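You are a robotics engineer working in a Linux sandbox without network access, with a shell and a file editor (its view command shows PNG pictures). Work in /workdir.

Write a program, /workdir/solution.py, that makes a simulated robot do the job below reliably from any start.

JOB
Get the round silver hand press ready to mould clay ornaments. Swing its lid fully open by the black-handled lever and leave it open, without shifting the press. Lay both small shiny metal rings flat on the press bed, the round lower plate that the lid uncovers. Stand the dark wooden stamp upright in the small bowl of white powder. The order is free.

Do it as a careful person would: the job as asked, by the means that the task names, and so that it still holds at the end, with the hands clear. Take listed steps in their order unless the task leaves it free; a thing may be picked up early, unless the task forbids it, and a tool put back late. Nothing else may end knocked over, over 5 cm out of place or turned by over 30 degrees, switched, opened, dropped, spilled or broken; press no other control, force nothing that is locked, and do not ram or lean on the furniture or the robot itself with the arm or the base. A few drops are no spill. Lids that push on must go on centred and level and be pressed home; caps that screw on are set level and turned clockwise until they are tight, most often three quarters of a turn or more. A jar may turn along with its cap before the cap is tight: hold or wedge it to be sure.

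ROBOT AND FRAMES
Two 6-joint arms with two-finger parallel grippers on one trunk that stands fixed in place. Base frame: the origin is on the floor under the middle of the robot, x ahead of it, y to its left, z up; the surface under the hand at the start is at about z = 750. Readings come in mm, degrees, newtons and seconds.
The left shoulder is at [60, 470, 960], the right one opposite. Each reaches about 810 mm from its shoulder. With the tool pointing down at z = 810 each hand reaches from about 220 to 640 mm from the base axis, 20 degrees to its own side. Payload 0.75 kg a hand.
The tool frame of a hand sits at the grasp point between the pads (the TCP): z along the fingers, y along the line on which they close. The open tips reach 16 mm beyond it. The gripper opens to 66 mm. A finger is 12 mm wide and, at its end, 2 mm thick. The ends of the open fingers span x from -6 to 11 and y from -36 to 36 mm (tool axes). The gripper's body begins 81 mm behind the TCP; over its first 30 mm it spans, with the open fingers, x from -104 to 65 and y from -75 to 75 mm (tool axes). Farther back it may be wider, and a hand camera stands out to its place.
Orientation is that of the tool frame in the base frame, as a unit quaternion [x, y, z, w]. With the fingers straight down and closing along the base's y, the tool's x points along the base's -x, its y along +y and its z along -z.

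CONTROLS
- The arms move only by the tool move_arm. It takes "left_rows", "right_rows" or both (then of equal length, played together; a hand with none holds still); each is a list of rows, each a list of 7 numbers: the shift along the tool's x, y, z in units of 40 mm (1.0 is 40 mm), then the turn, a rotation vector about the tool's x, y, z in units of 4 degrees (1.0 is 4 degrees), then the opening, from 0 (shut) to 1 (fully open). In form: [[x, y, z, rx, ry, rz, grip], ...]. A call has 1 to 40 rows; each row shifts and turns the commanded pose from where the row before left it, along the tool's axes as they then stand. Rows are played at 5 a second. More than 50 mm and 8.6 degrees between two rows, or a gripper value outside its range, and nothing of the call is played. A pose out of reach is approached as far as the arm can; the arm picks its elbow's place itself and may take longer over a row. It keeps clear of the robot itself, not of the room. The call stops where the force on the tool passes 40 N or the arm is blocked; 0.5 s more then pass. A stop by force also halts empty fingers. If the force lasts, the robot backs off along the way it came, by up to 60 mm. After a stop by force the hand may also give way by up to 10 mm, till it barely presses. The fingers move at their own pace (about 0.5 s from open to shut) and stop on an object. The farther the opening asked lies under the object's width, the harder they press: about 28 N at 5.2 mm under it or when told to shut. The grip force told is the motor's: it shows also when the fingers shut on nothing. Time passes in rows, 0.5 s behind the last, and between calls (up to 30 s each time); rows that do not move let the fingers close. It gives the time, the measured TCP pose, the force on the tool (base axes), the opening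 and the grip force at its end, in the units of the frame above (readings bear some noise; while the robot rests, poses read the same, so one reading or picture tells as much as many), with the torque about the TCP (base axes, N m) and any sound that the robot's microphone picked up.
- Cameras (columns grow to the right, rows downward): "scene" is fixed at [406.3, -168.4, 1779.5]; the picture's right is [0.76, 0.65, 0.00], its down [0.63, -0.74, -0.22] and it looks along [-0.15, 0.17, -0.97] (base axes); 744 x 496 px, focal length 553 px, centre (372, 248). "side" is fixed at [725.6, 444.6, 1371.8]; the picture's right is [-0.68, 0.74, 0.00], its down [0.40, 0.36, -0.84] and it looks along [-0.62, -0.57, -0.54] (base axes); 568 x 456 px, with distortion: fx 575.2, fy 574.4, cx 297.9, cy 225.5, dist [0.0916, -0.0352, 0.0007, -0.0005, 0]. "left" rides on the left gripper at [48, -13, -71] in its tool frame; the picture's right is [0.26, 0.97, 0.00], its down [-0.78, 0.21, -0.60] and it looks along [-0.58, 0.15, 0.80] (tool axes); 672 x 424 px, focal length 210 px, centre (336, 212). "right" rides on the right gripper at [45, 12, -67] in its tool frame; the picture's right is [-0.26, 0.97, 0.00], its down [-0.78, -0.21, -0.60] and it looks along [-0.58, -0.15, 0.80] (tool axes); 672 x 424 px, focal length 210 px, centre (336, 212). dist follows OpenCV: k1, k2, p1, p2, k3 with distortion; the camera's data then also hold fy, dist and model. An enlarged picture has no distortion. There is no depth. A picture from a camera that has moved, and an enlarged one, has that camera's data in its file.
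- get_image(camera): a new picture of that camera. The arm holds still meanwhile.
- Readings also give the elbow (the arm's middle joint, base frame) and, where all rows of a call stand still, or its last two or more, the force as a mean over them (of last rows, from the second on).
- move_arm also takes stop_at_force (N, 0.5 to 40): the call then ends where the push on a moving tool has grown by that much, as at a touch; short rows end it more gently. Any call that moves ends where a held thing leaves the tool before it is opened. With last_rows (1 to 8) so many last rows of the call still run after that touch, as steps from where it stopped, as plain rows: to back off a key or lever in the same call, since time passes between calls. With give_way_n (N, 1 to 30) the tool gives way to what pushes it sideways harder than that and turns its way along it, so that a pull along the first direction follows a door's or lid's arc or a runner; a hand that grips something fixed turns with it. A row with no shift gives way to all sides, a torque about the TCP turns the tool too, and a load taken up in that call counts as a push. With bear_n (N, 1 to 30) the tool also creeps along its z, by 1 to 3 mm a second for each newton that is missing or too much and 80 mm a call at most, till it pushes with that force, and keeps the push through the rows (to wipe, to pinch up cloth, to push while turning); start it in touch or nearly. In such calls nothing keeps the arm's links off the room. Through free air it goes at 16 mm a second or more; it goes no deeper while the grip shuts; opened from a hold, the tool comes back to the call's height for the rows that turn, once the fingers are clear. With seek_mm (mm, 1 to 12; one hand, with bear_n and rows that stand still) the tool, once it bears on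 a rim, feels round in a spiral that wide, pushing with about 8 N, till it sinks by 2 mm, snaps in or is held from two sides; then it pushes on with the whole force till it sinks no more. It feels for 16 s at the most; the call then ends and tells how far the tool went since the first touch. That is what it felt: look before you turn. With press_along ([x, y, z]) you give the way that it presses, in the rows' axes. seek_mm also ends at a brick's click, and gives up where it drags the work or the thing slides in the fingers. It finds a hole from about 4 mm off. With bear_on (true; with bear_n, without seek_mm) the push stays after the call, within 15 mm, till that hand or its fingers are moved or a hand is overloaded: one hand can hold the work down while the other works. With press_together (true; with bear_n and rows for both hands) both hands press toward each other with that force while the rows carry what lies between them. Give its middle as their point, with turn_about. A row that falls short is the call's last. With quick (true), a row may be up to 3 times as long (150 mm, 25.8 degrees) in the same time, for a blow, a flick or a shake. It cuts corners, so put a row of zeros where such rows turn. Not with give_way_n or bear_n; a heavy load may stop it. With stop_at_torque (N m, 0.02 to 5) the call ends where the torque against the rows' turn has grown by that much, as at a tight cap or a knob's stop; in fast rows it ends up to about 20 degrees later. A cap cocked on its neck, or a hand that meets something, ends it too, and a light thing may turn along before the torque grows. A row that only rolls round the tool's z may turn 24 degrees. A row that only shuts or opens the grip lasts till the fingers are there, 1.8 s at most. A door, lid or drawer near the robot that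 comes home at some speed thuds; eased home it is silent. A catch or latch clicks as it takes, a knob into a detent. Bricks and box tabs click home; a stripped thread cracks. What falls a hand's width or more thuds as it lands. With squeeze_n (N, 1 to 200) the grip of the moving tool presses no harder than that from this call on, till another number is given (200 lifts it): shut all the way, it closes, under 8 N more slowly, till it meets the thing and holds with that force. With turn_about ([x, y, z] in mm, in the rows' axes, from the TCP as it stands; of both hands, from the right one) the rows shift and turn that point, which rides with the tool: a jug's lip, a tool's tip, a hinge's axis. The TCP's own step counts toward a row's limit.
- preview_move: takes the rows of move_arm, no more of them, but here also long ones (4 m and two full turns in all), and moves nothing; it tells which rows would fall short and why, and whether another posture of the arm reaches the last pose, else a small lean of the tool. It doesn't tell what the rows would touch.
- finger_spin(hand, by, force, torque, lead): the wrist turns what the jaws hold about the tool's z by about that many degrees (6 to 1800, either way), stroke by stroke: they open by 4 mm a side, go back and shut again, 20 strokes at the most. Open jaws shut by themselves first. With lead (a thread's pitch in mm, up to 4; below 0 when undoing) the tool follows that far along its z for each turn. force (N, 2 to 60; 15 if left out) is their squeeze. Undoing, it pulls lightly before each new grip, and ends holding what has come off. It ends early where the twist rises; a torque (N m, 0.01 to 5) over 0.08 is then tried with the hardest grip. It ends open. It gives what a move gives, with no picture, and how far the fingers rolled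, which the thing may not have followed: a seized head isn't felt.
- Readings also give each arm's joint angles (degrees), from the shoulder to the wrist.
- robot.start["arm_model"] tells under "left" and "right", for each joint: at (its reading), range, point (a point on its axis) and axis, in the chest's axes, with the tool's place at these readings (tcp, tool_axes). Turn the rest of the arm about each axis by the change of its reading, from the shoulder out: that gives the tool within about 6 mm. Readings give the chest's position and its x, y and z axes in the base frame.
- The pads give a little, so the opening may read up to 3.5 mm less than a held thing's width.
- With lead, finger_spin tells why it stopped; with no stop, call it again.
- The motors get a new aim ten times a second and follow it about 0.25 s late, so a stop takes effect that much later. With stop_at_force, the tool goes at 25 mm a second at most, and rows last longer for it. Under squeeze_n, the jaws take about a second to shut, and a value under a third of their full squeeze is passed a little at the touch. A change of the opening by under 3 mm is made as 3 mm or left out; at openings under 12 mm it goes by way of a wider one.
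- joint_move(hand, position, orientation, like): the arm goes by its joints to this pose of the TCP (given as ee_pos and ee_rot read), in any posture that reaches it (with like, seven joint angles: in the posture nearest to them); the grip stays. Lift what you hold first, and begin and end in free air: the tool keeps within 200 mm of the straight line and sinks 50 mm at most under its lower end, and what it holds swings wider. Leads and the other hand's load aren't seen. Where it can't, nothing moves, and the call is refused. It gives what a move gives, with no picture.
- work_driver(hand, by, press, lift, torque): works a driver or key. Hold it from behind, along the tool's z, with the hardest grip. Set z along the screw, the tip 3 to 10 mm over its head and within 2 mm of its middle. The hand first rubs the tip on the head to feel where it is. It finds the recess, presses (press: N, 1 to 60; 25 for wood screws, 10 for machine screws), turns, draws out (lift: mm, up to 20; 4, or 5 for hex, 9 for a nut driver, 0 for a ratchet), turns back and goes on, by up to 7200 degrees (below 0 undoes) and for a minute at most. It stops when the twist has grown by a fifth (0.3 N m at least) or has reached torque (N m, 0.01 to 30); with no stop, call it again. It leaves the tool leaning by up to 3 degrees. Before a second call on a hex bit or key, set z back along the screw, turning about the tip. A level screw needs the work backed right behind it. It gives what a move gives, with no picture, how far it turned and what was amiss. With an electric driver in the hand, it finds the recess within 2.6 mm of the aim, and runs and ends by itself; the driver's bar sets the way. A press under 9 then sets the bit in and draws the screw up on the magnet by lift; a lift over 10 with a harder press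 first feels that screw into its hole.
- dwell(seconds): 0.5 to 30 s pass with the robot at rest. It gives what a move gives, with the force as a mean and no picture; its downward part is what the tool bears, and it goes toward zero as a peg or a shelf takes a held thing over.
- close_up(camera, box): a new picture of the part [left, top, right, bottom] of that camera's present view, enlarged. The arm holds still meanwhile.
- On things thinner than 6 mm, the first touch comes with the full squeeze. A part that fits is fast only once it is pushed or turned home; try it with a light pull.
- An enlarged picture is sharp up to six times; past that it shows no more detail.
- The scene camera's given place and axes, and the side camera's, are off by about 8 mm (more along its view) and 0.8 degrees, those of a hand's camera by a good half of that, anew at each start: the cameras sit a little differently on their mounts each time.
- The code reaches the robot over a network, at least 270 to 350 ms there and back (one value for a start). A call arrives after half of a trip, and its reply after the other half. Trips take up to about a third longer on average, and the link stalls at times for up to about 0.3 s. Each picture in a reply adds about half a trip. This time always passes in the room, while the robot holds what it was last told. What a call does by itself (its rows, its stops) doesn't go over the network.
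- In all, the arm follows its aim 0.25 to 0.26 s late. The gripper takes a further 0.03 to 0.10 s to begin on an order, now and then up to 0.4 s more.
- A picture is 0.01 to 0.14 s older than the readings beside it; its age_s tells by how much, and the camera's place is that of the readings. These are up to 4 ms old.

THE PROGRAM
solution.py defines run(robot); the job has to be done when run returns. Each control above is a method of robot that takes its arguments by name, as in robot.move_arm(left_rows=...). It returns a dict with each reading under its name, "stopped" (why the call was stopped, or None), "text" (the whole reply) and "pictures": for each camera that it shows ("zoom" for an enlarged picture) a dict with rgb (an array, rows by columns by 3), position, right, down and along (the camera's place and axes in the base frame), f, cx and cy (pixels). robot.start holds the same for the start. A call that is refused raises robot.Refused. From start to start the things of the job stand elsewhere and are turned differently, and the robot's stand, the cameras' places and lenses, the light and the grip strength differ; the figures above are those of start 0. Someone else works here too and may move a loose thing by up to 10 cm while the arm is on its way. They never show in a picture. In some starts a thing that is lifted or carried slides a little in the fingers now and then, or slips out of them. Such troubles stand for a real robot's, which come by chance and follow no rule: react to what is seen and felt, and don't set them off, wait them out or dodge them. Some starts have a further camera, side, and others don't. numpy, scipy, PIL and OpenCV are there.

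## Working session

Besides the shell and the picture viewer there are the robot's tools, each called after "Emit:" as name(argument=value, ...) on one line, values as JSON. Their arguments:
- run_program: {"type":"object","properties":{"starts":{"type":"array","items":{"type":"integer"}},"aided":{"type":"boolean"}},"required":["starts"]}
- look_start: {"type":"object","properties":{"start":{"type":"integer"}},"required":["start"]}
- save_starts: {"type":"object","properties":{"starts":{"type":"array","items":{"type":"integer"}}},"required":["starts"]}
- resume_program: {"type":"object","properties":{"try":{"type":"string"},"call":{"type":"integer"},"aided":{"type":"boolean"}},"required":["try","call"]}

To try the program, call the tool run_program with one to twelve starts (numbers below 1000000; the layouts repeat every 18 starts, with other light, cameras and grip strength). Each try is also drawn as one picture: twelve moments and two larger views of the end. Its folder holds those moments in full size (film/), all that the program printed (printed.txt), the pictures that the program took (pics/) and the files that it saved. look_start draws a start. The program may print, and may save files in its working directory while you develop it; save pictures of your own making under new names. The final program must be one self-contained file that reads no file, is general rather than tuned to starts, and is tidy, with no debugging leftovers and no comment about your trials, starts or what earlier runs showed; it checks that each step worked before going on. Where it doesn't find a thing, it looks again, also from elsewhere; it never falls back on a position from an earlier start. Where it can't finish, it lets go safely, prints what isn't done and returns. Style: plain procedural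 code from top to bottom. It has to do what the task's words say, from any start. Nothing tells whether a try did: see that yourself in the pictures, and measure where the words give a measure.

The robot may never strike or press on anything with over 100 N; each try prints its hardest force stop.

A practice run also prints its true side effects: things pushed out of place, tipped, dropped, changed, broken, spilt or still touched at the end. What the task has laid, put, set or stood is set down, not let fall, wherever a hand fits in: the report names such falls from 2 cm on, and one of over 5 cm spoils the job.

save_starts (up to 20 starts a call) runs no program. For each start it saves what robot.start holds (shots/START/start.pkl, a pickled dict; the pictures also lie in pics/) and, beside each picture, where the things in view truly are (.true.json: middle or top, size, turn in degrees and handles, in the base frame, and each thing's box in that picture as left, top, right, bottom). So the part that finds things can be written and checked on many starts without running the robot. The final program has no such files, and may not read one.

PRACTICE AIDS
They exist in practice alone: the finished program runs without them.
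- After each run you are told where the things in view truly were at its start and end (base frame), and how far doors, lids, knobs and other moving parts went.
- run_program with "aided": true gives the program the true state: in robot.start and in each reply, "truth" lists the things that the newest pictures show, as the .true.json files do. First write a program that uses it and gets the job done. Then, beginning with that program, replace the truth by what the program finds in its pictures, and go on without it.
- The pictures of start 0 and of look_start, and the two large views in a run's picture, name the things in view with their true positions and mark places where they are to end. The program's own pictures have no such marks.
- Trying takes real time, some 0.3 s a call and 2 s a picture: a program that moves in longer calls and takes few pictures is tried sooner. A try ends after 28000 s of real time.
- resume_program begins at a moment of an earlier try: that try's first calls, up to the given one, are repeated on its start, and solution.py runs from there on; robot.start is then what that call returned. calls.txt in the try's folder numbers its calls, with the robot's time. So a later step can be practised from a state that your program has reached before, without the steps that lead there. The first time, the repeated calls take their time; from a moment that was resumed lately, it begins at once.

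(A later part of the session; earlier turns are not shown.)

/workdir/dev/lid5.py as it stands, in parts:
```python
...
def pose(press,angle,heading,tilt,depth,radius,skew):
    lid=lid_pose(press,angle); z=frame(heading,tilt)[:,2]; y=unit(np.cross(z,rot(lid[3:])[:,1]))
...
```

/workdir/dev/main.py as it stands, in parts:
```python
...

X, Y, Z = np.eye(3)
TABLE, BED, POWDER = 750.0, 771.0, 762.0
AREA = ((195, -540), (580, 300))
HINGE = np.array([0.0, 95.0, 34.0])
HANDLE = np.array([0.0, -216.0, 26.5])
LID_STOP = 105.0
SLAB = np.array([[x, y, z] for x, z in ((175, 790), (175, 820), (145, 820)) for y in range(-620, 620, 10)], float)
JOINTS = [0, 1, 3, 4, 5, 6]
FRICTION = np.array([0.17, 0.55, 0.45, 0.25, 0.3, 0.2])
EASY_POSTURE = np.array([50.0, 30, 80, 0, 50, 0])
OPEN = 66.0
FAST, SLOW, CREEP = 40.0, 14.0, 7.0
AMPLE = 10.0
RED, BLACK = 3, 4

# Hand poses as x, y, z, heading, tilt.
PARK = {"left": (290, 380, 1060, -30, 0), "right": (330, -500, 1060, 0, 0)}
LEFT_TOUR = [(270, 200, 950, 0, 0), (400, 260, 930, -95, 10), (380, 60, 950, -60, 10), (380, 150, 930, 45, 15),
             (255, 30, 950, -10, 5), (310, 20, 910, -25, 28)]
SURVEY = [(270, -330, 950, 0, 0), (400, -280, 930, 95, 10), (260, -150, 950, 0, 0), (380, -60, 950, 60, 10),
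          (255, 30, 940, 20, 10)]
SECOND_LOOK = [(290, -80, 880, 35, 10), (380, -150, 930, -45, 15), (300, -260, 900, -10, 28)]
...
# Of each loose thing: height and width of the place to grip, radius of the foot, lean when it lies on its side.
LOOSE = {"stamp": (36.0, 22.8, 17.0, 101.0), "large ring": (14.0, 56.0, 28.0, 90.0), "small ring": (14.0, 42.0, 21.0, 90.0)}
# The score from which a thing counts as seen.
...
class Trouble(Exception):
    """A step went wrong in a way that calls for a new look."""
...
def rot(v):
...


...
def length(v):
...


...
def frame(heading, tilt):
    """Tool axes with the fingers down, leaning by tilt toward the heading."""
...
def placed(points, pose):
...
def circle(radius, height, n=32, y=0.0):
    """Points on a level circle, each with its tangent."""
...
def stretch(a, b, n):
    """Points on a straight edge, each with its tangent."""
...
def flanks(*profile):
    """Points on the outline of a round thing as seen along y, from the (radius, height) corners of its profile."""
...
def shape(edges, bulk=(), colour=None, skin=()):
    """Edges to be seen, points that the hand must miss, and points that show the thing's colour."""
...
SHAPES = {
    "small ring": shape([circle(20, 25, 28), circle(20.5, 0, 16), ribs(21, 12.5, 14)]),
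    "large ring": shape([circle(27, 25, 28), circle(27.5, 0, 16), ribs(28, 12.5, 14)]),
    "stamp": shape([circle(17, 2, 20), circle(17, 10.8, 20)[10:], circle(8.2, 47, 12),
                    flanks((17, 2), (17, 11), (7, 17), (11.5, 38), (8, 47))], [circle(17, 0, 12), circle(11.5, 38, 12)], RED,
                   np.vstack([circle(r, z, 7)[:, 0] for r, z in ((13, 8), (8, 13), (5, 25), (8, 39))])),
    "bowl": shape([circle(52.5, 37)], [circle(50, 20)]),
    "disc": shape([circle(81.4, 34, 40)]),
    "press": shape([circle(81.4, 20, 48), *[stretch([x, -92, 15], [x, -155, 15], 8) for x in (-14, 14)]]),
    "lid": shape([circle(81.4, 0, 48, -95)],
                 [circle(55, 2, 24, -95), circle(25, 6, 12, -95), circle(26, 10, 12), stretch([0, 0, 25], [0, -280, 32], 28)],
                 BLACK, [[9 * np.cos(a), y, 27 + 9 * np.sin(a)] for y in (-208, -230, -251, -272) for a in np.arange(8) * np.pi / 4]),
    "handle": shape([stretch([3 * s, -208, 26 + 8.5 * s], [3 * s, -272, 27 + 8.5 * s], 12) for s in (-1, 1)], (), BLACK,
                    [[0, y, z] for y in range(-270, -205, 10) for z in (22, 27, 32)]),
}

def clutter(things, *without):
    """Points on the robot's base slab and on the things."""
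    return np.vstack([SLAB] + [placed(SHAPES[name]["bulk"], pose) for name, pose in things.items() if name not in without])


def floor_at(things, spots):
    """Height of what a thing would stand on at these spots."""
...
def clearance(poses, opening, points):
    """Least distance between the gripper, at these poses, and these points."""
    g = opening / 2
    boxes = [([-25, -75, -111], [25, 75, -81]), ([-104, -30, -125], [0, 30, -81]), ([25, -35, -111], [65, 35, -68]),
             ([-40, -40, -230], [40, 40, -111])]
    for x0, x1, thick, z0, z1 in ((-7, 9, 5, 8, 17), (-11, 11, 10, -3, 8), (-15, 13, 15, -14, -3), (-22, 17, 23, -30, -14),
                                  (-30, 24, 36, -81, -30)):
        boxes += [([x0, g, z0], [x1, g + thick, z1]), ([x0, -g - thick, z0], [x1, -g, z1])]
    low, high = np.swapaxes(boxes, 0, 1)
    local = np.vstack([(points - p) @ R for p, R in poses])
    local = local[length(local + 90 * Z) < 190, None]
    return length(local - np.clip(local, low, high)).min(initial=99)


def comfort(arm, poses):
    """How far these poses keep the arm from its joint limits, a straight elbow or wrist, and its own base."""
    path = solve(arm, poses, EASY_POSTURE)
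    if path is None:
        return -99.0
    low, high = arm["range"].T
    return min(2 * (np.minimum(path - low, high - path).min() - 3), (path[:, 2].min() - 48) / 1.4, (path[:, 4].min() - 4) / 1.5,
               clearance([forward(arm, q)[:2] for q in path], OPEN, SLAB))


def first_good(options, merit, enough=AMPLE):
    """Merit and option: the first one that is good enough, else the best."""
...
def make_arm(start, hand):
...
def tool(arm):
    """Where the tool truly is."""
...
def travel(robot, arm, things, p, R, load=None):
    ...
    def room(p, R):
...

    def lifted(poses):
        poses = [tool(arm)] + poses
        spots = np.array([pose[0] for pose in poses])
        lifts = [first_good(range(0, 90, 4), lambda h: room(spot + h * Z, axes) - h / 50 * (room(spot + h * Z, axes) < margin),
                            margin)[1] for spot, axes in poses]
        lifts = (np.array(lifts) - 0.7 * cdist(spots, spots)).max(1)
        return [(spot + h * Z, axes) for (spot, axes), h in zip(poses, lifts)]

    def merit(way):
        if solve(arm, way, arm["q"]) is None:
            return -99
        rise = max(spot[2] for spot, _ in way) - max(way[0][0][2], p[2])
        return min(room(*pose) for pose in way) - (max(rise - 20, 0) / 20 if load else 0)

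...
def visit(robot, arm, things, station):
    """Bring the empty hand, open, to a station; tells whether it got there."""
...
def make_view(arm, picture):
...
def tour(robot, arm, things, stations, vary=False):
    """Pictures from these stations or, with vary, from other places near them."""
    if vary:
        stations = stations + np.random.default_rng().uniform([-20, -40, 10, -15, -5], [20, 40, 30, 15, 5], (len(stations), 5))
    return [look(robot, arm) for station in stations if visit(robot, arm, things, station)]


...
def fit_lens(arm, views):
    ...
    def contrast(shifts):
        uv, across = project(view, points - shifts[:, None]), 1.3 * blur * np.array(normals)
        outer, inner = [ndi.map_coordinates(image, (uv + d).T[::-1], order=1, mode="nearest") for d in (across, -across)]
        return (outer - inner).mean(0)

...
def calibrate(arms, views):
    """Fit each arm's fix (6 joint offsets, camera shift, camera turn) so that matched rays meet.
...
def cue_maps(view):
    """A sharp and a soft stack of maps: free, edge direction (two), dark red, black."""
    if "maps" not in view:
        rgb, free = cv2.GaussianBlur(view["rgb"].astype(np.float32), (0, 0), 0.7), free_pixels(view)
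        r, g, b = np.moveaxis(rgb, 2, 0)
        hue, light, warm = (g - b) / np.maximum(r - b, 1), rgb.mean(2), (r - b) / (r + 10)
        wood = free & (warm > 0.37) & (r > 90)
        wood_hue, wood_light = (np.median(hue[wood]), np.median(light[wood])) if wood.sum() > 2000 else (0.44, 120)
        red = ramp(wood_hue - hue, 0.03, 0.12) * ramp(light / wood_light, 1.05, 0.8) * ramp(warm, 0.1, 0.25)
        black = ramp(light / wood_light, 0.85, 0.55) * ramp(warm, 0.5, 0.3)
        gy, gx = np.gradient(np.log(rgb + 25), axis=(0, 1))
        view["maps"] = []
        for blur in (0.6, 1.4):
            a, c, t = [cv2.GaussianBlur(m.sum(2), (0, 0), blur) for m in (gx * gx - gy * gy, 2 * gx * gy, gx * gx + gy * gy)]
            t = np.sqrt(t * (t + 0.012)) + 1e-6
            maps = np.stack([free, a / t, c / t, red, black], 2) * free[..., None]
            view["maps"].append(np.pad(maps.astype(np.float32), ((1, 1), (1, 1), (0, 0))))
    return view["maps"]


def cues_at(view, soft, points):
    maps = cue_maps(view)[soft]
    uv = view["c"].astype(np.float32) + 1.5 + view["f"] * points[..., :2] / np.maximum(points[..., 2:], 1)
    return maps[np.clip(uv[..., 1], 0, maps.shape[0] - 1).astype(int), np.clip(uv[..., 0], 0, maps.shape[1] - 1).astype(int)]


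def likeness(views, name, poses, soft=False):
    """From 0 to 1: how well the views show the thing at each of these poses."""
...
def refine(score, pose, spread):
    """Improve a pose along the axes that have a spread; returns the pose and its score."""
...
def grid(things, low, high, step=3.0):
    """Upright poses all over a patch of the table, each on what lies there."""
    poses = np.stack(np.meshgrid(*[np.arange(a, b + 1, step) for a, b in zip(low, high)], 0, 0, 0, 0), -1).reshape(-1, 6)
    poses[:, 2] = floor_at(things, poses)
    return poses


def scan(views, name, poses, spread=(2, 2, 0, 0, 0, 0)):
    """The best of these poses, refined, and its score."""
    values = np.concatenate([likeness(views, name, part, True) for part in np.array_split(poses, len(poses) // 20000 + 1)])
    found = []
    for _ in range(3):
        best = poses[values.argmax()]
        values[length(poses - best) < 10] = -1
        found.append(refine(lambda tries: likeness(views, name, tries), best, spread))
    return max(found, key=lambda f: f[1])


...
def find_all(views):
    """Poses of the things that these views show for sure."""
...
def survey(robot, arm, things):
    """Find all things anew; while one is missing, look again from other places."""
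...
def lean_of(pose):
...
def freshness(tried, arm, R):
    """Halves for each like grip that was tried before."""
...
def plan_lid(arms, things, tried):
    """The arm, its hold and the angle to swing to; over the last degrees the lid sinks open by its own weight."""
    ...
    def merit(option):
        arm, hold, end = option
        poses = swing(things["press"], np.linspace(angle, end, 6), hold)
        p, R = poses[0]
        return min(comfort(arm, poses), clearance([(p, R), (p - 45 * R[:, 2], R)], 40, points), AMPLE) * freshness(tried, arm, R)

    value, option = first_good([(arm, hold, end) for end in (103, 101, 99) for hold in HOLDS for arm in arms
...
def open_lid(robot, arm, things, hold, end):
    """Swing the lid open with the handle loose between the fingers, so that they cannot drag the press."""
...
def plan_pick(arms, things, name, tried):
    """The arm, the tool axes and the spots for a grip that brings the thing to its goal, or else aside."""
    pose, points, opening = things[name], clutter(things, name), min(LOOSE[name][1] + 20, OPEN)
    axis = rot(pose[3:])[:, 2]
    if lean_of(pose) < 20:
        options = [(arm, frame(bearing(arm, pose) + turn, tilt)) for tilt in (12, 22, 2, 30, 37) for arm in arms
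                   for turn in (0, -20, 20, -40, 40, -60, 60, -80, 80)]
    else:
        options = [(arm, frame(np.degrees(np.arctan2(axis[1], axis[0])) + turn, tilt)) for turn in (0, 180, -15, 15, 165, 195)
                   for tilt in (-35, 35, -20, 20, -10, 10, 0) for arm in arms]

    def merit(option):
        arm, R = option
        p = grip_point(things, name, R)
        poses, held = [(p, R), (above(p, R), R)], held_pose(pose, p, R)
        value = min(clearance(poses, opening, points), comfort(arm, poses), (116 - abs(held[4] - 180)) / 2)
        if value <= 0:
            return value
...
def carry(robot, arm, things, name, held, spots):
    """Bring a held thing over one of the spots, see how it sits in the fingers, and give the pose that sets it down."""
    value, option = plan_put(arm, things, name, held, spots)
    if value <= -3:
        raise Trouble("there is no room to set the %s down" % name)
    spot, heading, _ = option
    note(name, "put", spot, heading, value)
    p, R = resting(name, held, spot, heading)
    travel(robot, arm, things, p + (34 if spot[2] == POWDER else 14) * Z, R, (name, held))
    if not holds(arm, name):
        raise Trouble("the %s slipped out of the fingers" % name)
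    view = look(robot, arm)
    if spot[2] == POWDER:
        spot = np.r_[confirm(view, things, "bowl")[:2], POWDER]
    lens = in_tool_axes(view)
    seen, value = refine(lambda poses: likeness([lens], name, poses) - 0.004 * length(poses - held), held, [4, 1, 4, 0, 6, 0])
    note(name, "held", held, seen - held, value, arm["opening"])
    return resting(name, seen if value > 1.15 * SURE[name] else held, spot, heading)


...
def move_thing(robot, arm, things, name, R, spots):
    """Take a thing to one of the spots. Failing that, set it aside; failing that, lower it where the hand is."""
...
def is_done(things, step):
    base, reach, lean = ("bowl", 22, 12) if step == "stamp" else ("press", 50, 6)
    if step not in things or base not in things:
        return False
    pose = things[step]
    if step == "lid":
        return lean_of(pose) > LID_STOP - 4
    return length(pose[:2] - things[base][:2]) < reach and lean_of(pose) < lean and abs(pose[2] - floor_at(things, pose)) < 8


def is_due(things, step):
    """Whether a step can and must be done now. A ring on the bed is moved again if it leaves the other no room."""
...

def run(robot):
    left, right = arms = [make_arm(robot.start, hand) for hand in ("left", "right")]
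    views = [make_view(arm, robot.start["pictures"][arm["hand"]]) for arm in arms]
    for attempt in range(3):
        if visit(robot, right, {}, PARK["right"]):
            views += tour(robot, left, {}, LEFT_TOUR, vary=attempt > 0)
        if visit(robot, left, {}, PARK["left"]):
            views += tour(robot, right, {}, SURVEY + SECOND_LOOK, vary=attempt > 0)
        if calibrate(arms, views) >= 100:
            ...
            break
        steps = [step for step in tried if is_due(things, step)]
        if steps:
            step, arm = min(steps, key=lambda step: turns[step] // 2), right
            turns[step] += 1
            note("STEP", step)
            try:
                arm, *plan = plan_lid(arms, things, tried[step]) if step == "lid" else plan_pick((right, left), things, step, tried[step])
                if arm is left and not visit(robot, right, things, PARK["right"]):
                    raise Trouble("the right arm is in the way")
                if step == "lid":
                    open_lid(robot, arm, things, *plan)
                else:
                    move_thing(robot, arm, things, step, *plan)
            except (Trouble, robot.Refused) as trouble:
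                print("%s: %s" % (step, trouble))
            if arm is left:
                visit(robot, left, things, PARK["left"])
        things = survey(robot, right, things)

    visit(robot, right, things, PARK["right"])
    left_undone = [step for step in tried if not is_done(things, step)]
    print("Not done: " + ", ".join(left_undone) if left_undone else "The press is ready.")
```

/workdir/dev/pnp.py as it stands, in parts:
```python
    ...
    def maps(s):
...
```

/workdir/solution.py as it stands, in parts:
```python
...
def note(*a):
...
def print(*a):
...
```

```bash
cd /workdir; python - <<'EOF'
s = open('dev/main.py').read()
def rep(a, b):
    global s
    assert s.count(a) == 1, (s.count(a), a)
    s = s.replace(a, b)
def between(a, b, new):
    global s
    i = s.index(a); j = s.index(b, i)
    s = s[:i] + new + s[j:]
between('X, Y, Z = np.eye(3)', '# Hand poses as', '''X, Y, Z = np.eye(3)
TABLE, BED, POWDER = 750.0, 771.0, 762.0  # heights that things stand on
AREA = ((195, -540), (580, 300))  # the part of the table that is searched
HINGE = np.array([0.0, 95.0, 34.0])  # on the press
HANDLE = np.array([0.0, -216.0, 26.5])  # on the lid
LID_STOP = 105.0
RED, BLACK = 3, 4  # layers of the cue maps

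# The front edge of the robot's base slab.
SLAB = np.array([[x, y, z] for x, z in ((175, 790), (175, 820), (145, 820)) for y in range(-620, 620, 10)], float)
JOINTS = [0, 1, 3, 4, 5, 6]  # the six of an arm's seven readings that move
FRICTION = np.array([0.17, 0.55, 0.45, 0.25, 0.3, 0.2])  # how far each joint trails its aim
EASY_POSTURE = np.array([50.0, 30, 80, 0, 50, 0])
OPEN = 66.0
FAST, SLOW, CREEP = 40.0, 14.0, 7.0  # mm a row
AMPLE = 10.0  # the margin of reach and room at which a plan is good enough

''')
rep('''LOOSE = {"stamp": (36.0, 22.8, 17.0, 101.0), "large ring": (14.0, 56.0, 28.0, 90.0), "small ring": (14.0, 42.0, 21.0, 90.0)}''',
    '''LOOSE = {"stamp": (36, 22.8, 17, 101), "large ring": (14, 56, 28, 90), "small ring": (14, 42, 21, 90)}''')
between('    "stamp": shape(', '    "bowl": shape(', '''    "stamp": shape([circle(17, 2, 20), circle(17, 10.8, 20)[10:], circle(8.2, 47, 12),
                    flanks((17, 2), (17, 11), (7, 17), (11.5, 38), (8, 47))],
                   [circle(17, 0, 12), circle(11.5, 38, 12)],
                   RED, np.vstack([circle(r, z, 7)[:, 0] for r, z in ((13, 8), (8, 13), (5, 25), (8, 39))])),
''')
between('    "lid": shape(', '    "handle": shape(', '''    "lid": shape([circle(81.4, 0, 48, -95)],
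                 [circle(55, 2, 24, -95), circle(25, 6, 12, -95), circle(26, 10, 12),
                  stretch([0, 0, 25], [0, -280, 32], 28)],
                 BLACK, [[9 * np.cos(a), y, 27 + 9 * np.sin(a)]
                         for y in (-208, -230, -251, -272) for a in np.arange(8) * np.pi / 4]),
''')
rep('''    return np.vstack([SLAB] + [placed(SHAPES[name]["bulk"], pose) for name, pose in things.items() if name not in without])''',
    '''    return np.vstack([SLAB] + [placed(SHAPES[name]["bulk"], things[name]) for name in things if name not in without])''')
rep('''((-7, 9, 5, 8, 17), (-11, 11, 10, -3, 8), (-15, 13, 15, -14, -3), (-22, 17, 23, -30, -14),
                                  (-30, 24, 36, -81, -30)):''', '''((-7, 9, 5, 8, 17), (-11, 11, 10, -3, 8), (-15, 13, 15, -14, -3),
                                  (-22, 17, 23, -30, -14), (-30, 24, 36, -81, -30)):''')
rep('''(path[:, 2].min() - 48) / 1.4, (path[:, 4].min() - 4) / 1.5,
               clearance(''', '''(path[:, 2].min() - 48) / 1.4,
               (path[:, 4].min() - 4) / 1.5, clearance(''')
between('    def lifted(poses):', '    def merit(way):', '''    def lift(spot, axes):
        """The least rise that gives a pose its margin, or else the one that gives it most room."""
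        def worth(h):
            gap = room(spot + h * Z, axes)
            return gap if gap >= margin else gap - h / 50

        return first_good(range(0, 90, 4), worth, margin)[1]

    def lifted(poses):
        poses = [tool(arm)] + poses
        spots = np.array([pose[0] for pose in poses])
        lifts = (np.array([lift(*pose) for pose in poses]) - 0.7 * cdist(spots, spots)).max(1)
        return [(spot + h * Z, axes) for (spot, axes), h in zip(poses, lifts)]

''')
rep('''        stations = stations + np.random.default_rng().uniform([-20, -40, 10, -15, -5], [20, 40, 30, 15, 5], (len(stations), 5))
''', '''        low, high = (-20, -40, 10, -15, -5), (20, 40, 30, 15, 5)
        stations = stations + np.random.default_rng().uniform(low, high, (len(stations), 5))
''')
rep('''        outer, inner = [ndi.map_coordinates(image, (uv + d).T[::-1], order=1, mode="nearest") for d in (across, -across)]
''', '''        outer, inner = [ndi.map_coordinates(image, spots.T[::-1], order=1, mode="nearest")
                        for spots in (uv + across, uv - across)]
''')
rep('''        view["maps"] = []
        for blur in (0.6, 1.4):
            a, c, t = [cv2.GaussianBlur(m.sum(2), (0, 0), blur) for m in (gx * gx - gy * gy, 2 * gx * gy, gx * gx + gy * gy)]
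''', '''        tensor = [m.sum(2) for m in (gx * gx - gy * gy, 2 * gx * gy, gx * gx + gy * gy)]
        view["maps"] = []
        for blur in (0.6, 1.4):
            a, c, t = [cv2.GaussianBlur(m, (0, 0), blur) for m in tensor]
''')
rep('''    return maps[np.clip(uv[..., 1], 0, maps.shape[0] - 1).astype(int), np.clip(uv[..., 0], 0, maps.shape[1] - 1).astype(int)]
''', '''    column, row = [np.clip(uv[..., k], 0, maps.shape[1 - k] - 1).astype(int) for k in (0, 1)]
    return maps[row, column]
''')
rep('''    poses = np.stack(np.meshgrid(*[np.arange(a, b + 1, step) for a, b in zip(low, high)], 0, 0, 0, 0), -1).reshape(-1, 6)
''', '''    xs, ys = [np.arange(a, b + 1, step) for a, b in zip(low, high)]
    poses = np.stack(np.meshgrid(xs, ys, 0, 0, 0, 0), -1).reshape(-1, 6)
''')
rep('''    values = np.concatenate([likeness(views, name, part, True) for part in np.array_split(poses, len(poses) // 20000 + 1)])
''', '''    parts = np.array_split(poses, len(poses) // 20000 + 1)
    values = np.concatenate([likeness(views, name, part, True) for part in parts])
''')
rep('''        return min(comfort(arm, poses), clearance([(p, R), (p - 45 * R[:, 2], R)], 40, points), AMPLE) * freshness(tried, arm, R)
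''', '''        room = clearance([(p, R), (p - 45 * R[:, 2], R)], 40, points)
        return min(comfort(arm, poses), room, AMPLE) * freshness(tried, arm, R)
''')
rep('''        options = [(arm, frame(np.degrees(np.arctan2(axis[1], axis[0])) + turn, tilt)) for turn in (0, 180, -15, 15, 165, 195)
''', '''        axis = rot(pose[3:])[:, 2]
        heading = np.degrees(np.arctan2(axis[1], axis[0]))
        options = [(arm, frame(heading + turn, tilt)) for turn in (0, 180, -15, 15, 165, 195)
''')
rep('''    axis = rot(pose[3:])[:, 2]
    if lean_of(pose) < 20:''', '''    if lean_of(pose) < 20:''')
rep('''    seen, value = refine(lambda poses: likeness([lens], name, poses) - 0.004 * length(poses - held), held, [4, 1, 4, 0, 6, 0])
''', '''    seen, value = refine(lambda poses: likeness([lens], name, poses) - 0.004 * length(poses - held),
                         held, [4, 1, 4, 0, 6, 0])
''')
rep('''    return length(pose[:2] - things[base][:2]) < reach and lean_of(pose) < lean and abs(pose[2] - floor_at(things, pose)) < 8
''', '''    stands = lean_of(pose) < lean and abs(pose[2] - floor_at(things, pose)) < 8
    return stands and length(pose[:2] - things[base][:2]) < reach
''')
between('def run(robot)', '    visit(robot, right, things, PARK["right"])\n    left_undone', '''def do_step(robot, arms, things, step, tried):
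    """One try at a step, by the arm that suits it; the other arm keeps out of the way."""
    left, right = arms
    arm = right
    try:
        arm, *plan = plan_lid(arms, things, tried) if step == "lid" else plan_pick((right, left), things, step, tried)
        if not visit(robot, right, things, PARK["right"]) if arm is left else False:
            raise Trouble("the right arm is in the way")
        if step == "lid":
            open_lid(robot, arm, things, *plan)
        else:
            move_thing(robot, arm, things, step, *plan)
    except (Trouble, robot.Refused) as trouble:
        print("%s: %s" % (step, trouble))
    if arm is left:
        visit(robot, left, things, PARK["left"])


def run(robot):
    left, right = arms = [make_arm(robot.start, hand) for hand in ("left", "right")]
    views = [make_view(arm, robot.start["pictures"][arm["hand"]]) for arm in arms]
    for attempt in range(3):
        if visit(robot, right, {}, PARK["right"]):
            views += tour(robot, left, {}, LEFT_TOUR, vary=attempt > 0)
        if visit(robot, left, {}, PARK["left"]):
            views += tour(robot, right, {}, SURVEY + SECOND_LOOK, vary=attempt > 0)
        if calibrate(arms, views) >= 100:
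            break
    else:
        print("Nothing is done: the arms could not be calibrated.")
        return
    things = find_all([view for view in views if view["arm"] is right][-9:])

    tried, turns = {step: [] for step in STEPS}, dict.fromkeys(STEPS, 0)
    for _ in range(14):
        if all(is_done(things, step) for step in STEPS):
            break
        due = [step for step in STEPS if is_due(things, step)]
        if due:
            step = min(due, key=lambda step: turns[step] // 2)
            turns[step] += 1
            note("STEP", step)
            do_step(robot, arms, things, step, tried[step])
        things = survey(robot, right, things)

''')
rep('''        if not visit(robot, right, things, PARK["right"]) if arm is left else False:''', '''        if arm is left and not visit(robot, right, things, PARK["right"]):''')
rep("left_undone = [step for step in tried if not is_done(things, step)]", "undone = [step for step in STEPS if not is_done(things, step)]")
rep('''", ".join(left_undone) if left_undone else''', '''", ".join(undone) if undone else''')
rep('''X, Y, Z = np.eye(3)
''', '''STEPS = ("lid", "large ring", "small ring", "stamp")
X, Y, Z = np.eye(3)
''')
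open('dev/main.py','w').write(s)
EOF
cat > dev/build.sh <<'EOF'
#!/bin/bash
cd /workdir; grep -v -E '^\s*note(_look)?\(' dev/main.py > solution.py; python -c "import ast;ast.parse(open('solution.py').read())"; grep -n "note" solution.py; awk 'length>120{print FNR": "length}' solution.py; wc -l solution.py
EOF
chmod +x dev/build.sh; dev/build.sh; python -m pyflakes solution.py 2>&1 | head; sed -n 1,60p solution.py; sed -n '/^# -* the lid/,$p' solution.py
```

```text
1038 solution.py
python3.13: No module named pyflakes
"""Get the hand press ready: lid open, stamp in the powder, both rings on the bed.

Each arm first calibrates its joint offsets and camera mount from its own pictures. Then the table is surveyed,
the next open step is done, and the table is surveyed again, until the pictures show the whole job done. Things
are found by scoring simple shape models in the hand cameras' pictures. Lengths are in mm, angles in degrees.
The pose of a thing is [x, y, z, rotation vector], taken at the middle of its foot (the lid: of its hinge).
"""
import itertools

import cv2
import numpy as np
from scipy import ndimage as ndi
from scipy.spatial.distance import cdist
from scipy.spatial.transform import Rotation as Rot

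STEPS = ("lid", "large ring", "small ring", "stamp")
X, Y, Z = np.eye(3)
TABLE, BED, POWDER = 750.0, 771.0, 762.0  # heights that things stand on
AREA = ((195, -540), (580, 300))  # the part of the table that is searched
HINGE = np.array([0.0, 95.0, 34.0])  # on the press
HANDLE = np.array([0.0, -216.0, 26.5])  # on the lid
LID_STOP = 105.0
RED, BLACK = 3, 4  # layers of the cue maps

# The front edge of the robot's base slab.
SLAB = np.array([[x, y, z] for x, z in ((175, 790), (175, 820), (145, 820)) for y in range(-620, 620, 10)], float)
JOINTS = [0, 1, 3, 4, 5, 6]  # the six of an arm's seven readings that move
FRICTION = np.array([0.17, 0.55, 0.45, 0.25, 0.3, 0.2])  # how far each joint trails its aim
EASY_POSTURE = np.array([50.0, 30, 80, 0, 50, 0])
OPEN = 66.0
FAST, SLOW, CREEP = 40.0, 14.0, 7.0  # mm a row
AMPLE = 10.0  # the margin of reach and room at which a plan is good enough

# Hand poses as x, y, z, heading, tilt.
PARK = {"left": (290, 380, 1060, -30, 0), "right": (330, -500, 1060, 0, 0)}
LEFT_TOUR = [(270, 200, 950, 0, 0), (400, 260, 930, -95, 10), (380, 60, 950, -60, 10), (380, 150, 930, 45, 15),
             (255, 30, 950, -10, 5), (310, 20, 910, -25, 28)]
SURVEY = [(270, -330, 950, 0, 0), (400, -280, 930, 95, 10), (260, -150, 950, 0, 0), (380, -60, 950, 60, 10),
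          (255, 30, 940, 20, 10)]
SECOND_LOOK = [(290, -80, 880, 35, 10), (380, -150, 930, -45, 15), (300, -260, 900, -10, 28)]

# Ways to hold the handle: the hand, and its heading and tilt with the lid shut and with the lid open.
HOLDS = [("right", (0, 56), (50, 82)), ("right", (20, 56), (50, 82)), ("right", (-20, 56), (50, 82)),
         ("left", (-30, 53), (-15, 62)), ("left", (-38, 53), (-15, 62))]

# Of each loose thing: height and width of the place to grip, radius of the foot, lean when it lies on its side.
LOOSE = {"stamp": (36, 22.8, 17, 101), "large ring": (14, 56, 28, 90), "small ring": (14, 42, 21, 90)}
# The score from which a thing counts as seen.
SURE = {"press": 0.4, "handle": 0.5, "bowl": 0.52, "stamp": 0.42, "large ring": 0.35, "small ring": 0.35}


class Trouble(Exception):
    """A step went wrong in a way that calls for a new look."""


# ---------------------------------------------------------------- geometry

def rot(v):
    return cv2.Rodrigues(np.radians(np.asarray(v, float)))[0]

# ---------------------------------------------------------------- the lid

def lean_of(pose):
    return np.degrees(np.arccos(np.clip(rot(pose[3:])[2, 2], -1, 1)))


def swing(press, angles, hold):
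    """Tool poses that hold the handle from the side, one finger under it and one over it."""
    hand, shut, wide = hold
    poses = []
    for angle in angles:
        lid = lid_pose(press, angle)
        z = rot(press[3:]) @ frame(*(shut + np.subtract(wide, shut) * angle / LID_STOP))[:, 2]
        y = unit(np.cross(z, rot(lid[3:])[:, 1])) * (1 if hand == "left" else -1)
        poses.append((placed(HANDLE, lid) + 8 * z, np.c_[np.cross(y, z), y, z]))
    return poses


def freshness(tried, arm, R):
    """Halves for each like grip that was tried before."""
    return 0.5 ** sum(other is arm and length(turn_of(R.T @ axes)) < 15 for other, axes in tried)


def plan_lid(arms, things, tried):
    """The arm, its hold and the angle to swing to; over the last degrees the lid sinks open by its own weight."""
    angle, points = lean_of(things["lid"]), clutter(things, "press", "lid")

    def merit(option):
        arm, hold, end = option
        poses = swing(things["press"], np.linspace(angle, end, 6), hold)
        p, R = poses[0]
        room = clearance([(p, R), (p - 45 * R[:, 2], R)], 40, points)
        return min(comfort(arm, poses), room, AMPLE) * freshness(tried, arm, R)

    value, option = first_good([(arm, hold, end) for end in (103, 101, 99) for hold in HOLDS for arm in arms
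                                if arm["hand"] == hold[0] and end > angle], merit, 7.5)
    if value <= 0:
        raise Trouble("no hand has the reach and the room to swing the lid")
    tried.append((option[0], swing(things["press"], [angle], option[1])[0][1]))
    return option


def swing_to(robot, arm, press, hold, goal):
    """Swing the handle from where the hand is to this angle, in stages; bears with a few stops."""
    angles, stops = np.arange(LID_STOP), 0
    spots = np.array([p for p, _ in swing(press, angles, hold)])
    angle = angles[length(spots - tool(arm)[0]).argmin()]
    while angle != goal:
        end = np.clip(goal, angle - 40, min(2 * angle + 15, angle + 40))
        try:
            follow(robot, arm, swing(press, angle + (end - angle) * eased(abs(end - angle) / 3), hold))
            angle = end
        except Trouble:
            stops += 1
            if stops > 1:
                raise
            angle = angles[length(spots - tool(arm)[0]).argmin()]


def open_lid(robot, arm, things, hold, end):
    """Swing the lid open with the handle loose between the fingers, so that they cannot drag the press."""
    press = things["press"]
    p, R = swing(press, [lean_of(things["lid"])], hold)[0]
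    travel(robot, arm, things, p - 55 * R[:, 2] + 25 * Z, R)
    move(robot, arm, p - 45 * R[:, 2], R, SLOW, 2)
    seen = likeness([look(robot, arm)], "handle", things["lid"] + np.outer(range(-8, 9), np.r_[R[:, 1], 0, 0, 0]))
    if seen.max() < SURE["handle"]:
        raise Trouble("the handle is not where it was")
    set_grip(robot, arm, 40)
    try:
        if move(robot, arm, p, R, CREEP, 2) > 8:
            raise Trouble("the fingers did not get round the handle")
        set_grip(robot, arm, 25)
        try:
            swing_to(robot, arm, press, hold, end)
            things["lid"] = lid_pose(press, LID_STOP)
        except Trouble:
            things["lid"] = lid_pose(press, 0)
            swing_to(robot, arm, press, hold, 0)
            raise
    finally:
        for opening in (31, 37, 46):
            set_grip(robot, arm, opening, 1)
        p, R = tool(arm)
        move(robot, arm, p - 70 * R[:, 2], R, SLOW)


# ---------------------------------------------------------------- loose things

def bearing(arm, p):
    d = p[:2] - arm["point"][0, :2]
    return np.degrees(np.arctan2(d[1], d[0]))


def above(p, R):
    """Where the hand waits over a grip: clear of the things, with the grip in the camera's view."""
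    return p + np.r_[-30 * R[:2, 2], max(TABLE + 78 - p[2], 45)]


def grip_point(things, name, R):
    """Where the TCP goes to grip a thing: far enough back for the fingertips to miss what it stands on."""
    p = placed(LOOSE[name][0] * Z, things[name])
    return p + max(floor_at(things, p) + 21 - p[2], 0) * R[:, 2] / R[2, 2]


def held_pose(pose, p, R):
    """Pose of a thing in the axes of the tool, once the fingers have centred it."""
    foot, axis = (pose[:3] - p) @ R, rot(pose[3:])[:, 2] @ R
    return np.array([foot[0], 0, foot[2], 0, 180 + np.degrees(np.arctan2(-axis[0], -axis[2])), 0])


def resting(name, held, spot, heading):
    """Tool pose that sets a held thing on a spot: as upright as the hand can lean or, if that won't do, on its side."""
    angle, (radius, lean) = held[4] - 180, LOOSE[name][2:]
    tilt = np.clip(angle, -40, 48)
    if abs(angle - tilt) > 36:
        tilt = angle - np.sign(angle) * lean
    R = frame(heading, tilt)
    return spot - R @ held[:3] + radius * abs(np.sin(np.radians(angle - tilt))) * Z, R


def goal_spots(things, name):
    """Where a thing may end, each spot with the most that it is worth. The first ring is best at the back."""
    if name == "stamp":
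        return [(np.r_[things["bowl"][:2], POWDER], AMPLE)]
    taken = [pose for other, pose in things.items() if other in LOOSE and other != name and pose[2] > BED - 5]
    spots = []
    for radius in (26, 32, 38) if name == "large ring" else (34, 37, 40, 43):
        for turn in (0, 180, -45, 45, 135, -135, -90, 90):
            spot = np.r_[things["press"][:2], BED] + radius * rot(turn * Z)[:, 0]
            if all(length(spot[:2] - pose[:2]) > 58 for pose in taken):
                spots.append((spot, AMPLE if taken or abs(turn) < 60 else 7))
    return spots


def free_spots(things, name):
    """Bare spots between the arms, where a thing can be set aside and gripped anew."""
    spots = grid({}, (270, -260), (350, 60), 40)[:, :3]
    spots = spots[cdist(spots[:, :2], clutter(things, name)[:, :2]).min(1) > 60]
    return [(spot, AMPLE) for spot in spots[np.argsort(length(spots[:, :2] - [310, -100]))[:6]]]


def plan_put(arm, things, name, held, spots):
    """Merit, and the spot, heading and worth, for setting a held thing down. Its top is best toward the shoulder."""
    points, askew = clutter(things, name, "press"), abs(held[4] - 184)

    def merit(option):
        spot, heading, worth = option
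        p, R = resting(name, held, spot, heading)
        poses = [(p, R), (above(p, R), R)]
        room = clearance(poses, LOOSE[name][1] + 12, points)
        ease = (130 - askew) / 10 if spot[2] == TABLE else 59 - askew
        return min(room, comfort(arm, poses), worth, ease) if min(room, ease) > 0 else -99

    return first_good([(spot, bearing(arm, spot) + turn + 180 * (held[4] < 104), worth) for spot, worth in spots
                       for turn in (0, -25, 25, -50, 50, -75, 75)], merit)


def plan_pick(arms, things, name, tried):
    """The arm, the tool axes and the spots for a grip that brings the thing to its goal, or else aside."""
    pose, points, opening = things[name], clutter(things, name), min(LOOSE[name][1] + 20, OPEN)
    if lean_of(pose) < 20:
        options = [(arm, frame(bearing(arm, pose) + turn, tilt)) for tilt in (12, 22, 2, 30, 37) for arm in arms
                   for turn in (0, -20, 20, -40, 40, -60, 60, -80, 80)]
    else:
        axis = rot(pose[3:])[:, 2]
        heading = np.degrees(np.arctan2(axis[1], axis[0]))
        options = [(arm, frame(heading + turn, tilt)) for turn in (0, 180, -15, 15, 165, 195)
                   for tilt in (-35, 35, -20, 20, -10, 10, 0) for arm in arms]

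    def merit(option):
        arm, R = option
        p = grip_point(things, name, R)
        poses, held = [(p, R), (above(p, R), R)], held_pose(pose, p, R)
        value = min(clearance(poses, opening, points), comfort(arm, poses), (116 - abs(held[4] - 180)) / 2)
        if value <= 0:
            return value
        key = arm["hand"], round(held[4])
        if key not in puts:
            puts[key] = plan_put(arm, things, name, held, spots)[0]
        return min(value, puts[key], AMPLE) * freshness(tried, arm, R)

    for spots in (goal_spots(things, name), free_spots(things, name)):
        puts = {}
        value, option = first_good(options, merit)
        if value > 0.2:
            tried.append(option)
            return *option, spots
    raise Trouble("no hand has the reach and the room to move the " + name)


def holds(arm, name):
    return LOOSE[name][1] - 9 < arm["opening"] < LOOSE[name][1] + 4 and arm["grip"] == 0


def pick(robot, arm, things, name, R):
    """Grip a thing after a close look at it; returns its pose in the tool's axes."""
    hover = above(grip_point(things, name, R), R)
    travel(robot, arm, things, hover + 20 * Z, R)
    set_grip(robot, arm, LOOSE[name][1] + 20)
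    move(robot, arm, hover, R, SLOW, 2.5)
    pose = confirm(look(robot, arm), things, name)
    p = grip_point(things, name, R)
    move(robot, arm, (p + 3 * above(p, R)) / 4, R, CREEP, 1.5)
    if move(robot, arm, p, R, CREEP, 3) > 7:
        raise Trouble("the fingers did not get down beside the " + name)
    set_grip(robot, arm, 0, 7)
    if not holds(arm, name):
        set_grip(robot, arm, LOOSE[name][1] + 20)
        raise Trouble("the fingers did not close on the " + name)
    return held_pose(pose, *tool(arm))


def carry(robot, arm, things, name, held, spots):
    """Bring a held thing over one of the spots, see how it sits in the fingers, and give the pose that sets it down."""
    value, option = plan_put(arm, things, name, held, spots)
    if value <= -3:
        raise Trouble("there is no room to set the %s down" % name)
    spot, heading, _ = option
    p, R = resting(name, held, spot, heading)
    travel(robot, arm, things, p + (34 if spot[2] == POWDER else 14) * Z, R, (name, held))
    if not holds(arm, name):
        raise Trouble("the %s slipped out of the fingers" % name)
    view = look(robot, arm)
    if spot[2] == POWDER:
        spot = np.r_[confirm(view, things, "bowl")[:2], POWDER]
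    lens = in_tool_axes(view)
    seen, value = refine(lambda poses: likeness([lens], name, poses) - 0.004 * length(poses - held),
                         held, [4, 1, 4, 0, 6, 0])
    return resting(name, seen if value > 1.15 * SURE[name] else held, spot, heading)


def set_down(robot, arm, name, p, R):
    """A ring is pressed lightly onto its place; the stamp is not, so that it does not dig into the powder."""
    move(robot, arm, p + 10 * Z, R, CREEP, 2)
    move(robot, arm, p - (0 if name == "stamp" else 3) * Z, R, CREEP, 3)
    if tool(arm)[0][2] - p[2] > 10:
        raise Trouble("the %s did not get down to its place" % name)
    set_grip(robot, arm, LOOSE[name][1] + 12, 5)
    p, R = tool(arm)
    move(robot, arm, above(p, R), R, CREEP)


def move_thing(robot, arm, things, name, R, spots):
    """Take a thing to one of the spots. Failing that, set it aside; failing that, lower it where the hand is."""
    held = pick(robot, arm, things, name, R)
    for spots in (spots, free_spots(things, name)):
        try:
            return set_down(robot, arm, name, *carry(robot, arm, things, name, held, spots))
        except (Trouble, robot.Refused) as trouble:
            if not holds(arm, name):
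                raise
            print("%s: %s" % (name, trouble))
    p, R = tool(arm)
    body = p + placed(SHAPES[name]["bulk"], held) @ R.T
    try:
        move(robot, arm, p - (body[:, 2] - floor_at(things, body)).min() * Z, R, CREEP)
    finally:
        set_grip(robot, arm, LOOSE[name][1] + 12, 5)


# ---------------------------------------------------------------- the job

def is_done(things, step):
    base, reach, lean = ("bowl", 22, 12) if step == "stamp" else ("press", 50, 6)
    if step not in things or base not in things:
        return False
    pose = things[step]
    if step == "lid":
        return lean_of(pose) > LID_STOP - 4
    stands = lean_of(pose) < lean and abs(pose[2] - floor_at(things, pose)) < 8
    return stands and length(pose[:2] - things[base][:2]) < reach


def is_due(things, step):
    """Whether a step can and must be done now. A ring on the bed is moved again if it leaves the other no room."""
    if step not in things or "press" not in things:
        return False
    if step in ("lid", "stamp"):
        return (step == "lid" or "bowl" in things) and not is_done(things, step)
    other = "small ring" if step == "large ring" else "large ring"
    if other not in things or not is_done(things, "lid"):
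        return False
    if is_done(things, step):
        return not is_done(things, other) and not goal_spots(things, other)
    return bool(goal_spots(things, step)) or not is_done(things, other)


def do_step(robot, arms, things, step, tried):
    """One try at a step, by the arm that suits it; the other arm keeps out of the way."""
    left, right = arms
    arm = right
    try:
        arm, *plan = plan_lid(arms, things, tried) if step == "lid" else plan_pick((right, left), things, step, tried)
        if arm is left and not visit(robot, right, things, PARK["right"]):
            raise Trouble("the right arm is in the way")
        if step == "lid":
            open_lid(robot, arm, things, *plan)
        else:
            move_thing(robot, arm, things, step, *plan)
    except (Trouble, robot.Refused) as trouble:
        print("%s: %s" % (step, trouble))
    if arm is left:
        visit(robot, left, things, PARK["left"])


def run(robot):
    left, right = arms = [make_arm(robot.start, hand) for hand in ("left", "right")]
    views = [make_view(arm, robot.start["pictures"][arm["hand"]]) for arm in arms]
    for attempt in range(3):
        if visit(robot, right, {}, PARK["right"]):
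            views += tour(robot, left, {}, LEFT_TOUR, vary=attempt > 0)
        if visit(robot, left, {}, PARK["left"]):
            views += tour(robot, right, {}, SURVEY + SECOND_LOOK, vary=attempt > 0)
        if calibrate(arms, views) >= 100:
            break
    else:
        print("Nothing is done: the arms could not be calibrated.")
        return
    things = find_all([view for view in views if view["arm"] is right][-9:])

    tried, turns = {step: [] for step in STEPS}, dict.fromkeys(STEPS, 0)
    for _ in range(14):
        if all(is_done(things, step) for step in STEPS):
            break
        due = [step for step in STEPS if is_due(things, step)]
        if due:
            step = min(due, key=lambda step: turns[step] // 2)
            turns[step] += 1
            do_step(robot, arms, things, step, tried[step])
        things = survey(robot, right, things)

    visit(robot, right, things, PARK["right"])
    undone = [step for step in STEPS if not is_done(things, step)]
    print("Not done: " + ", ".join(undone) if undone else "The press is ready.")
```

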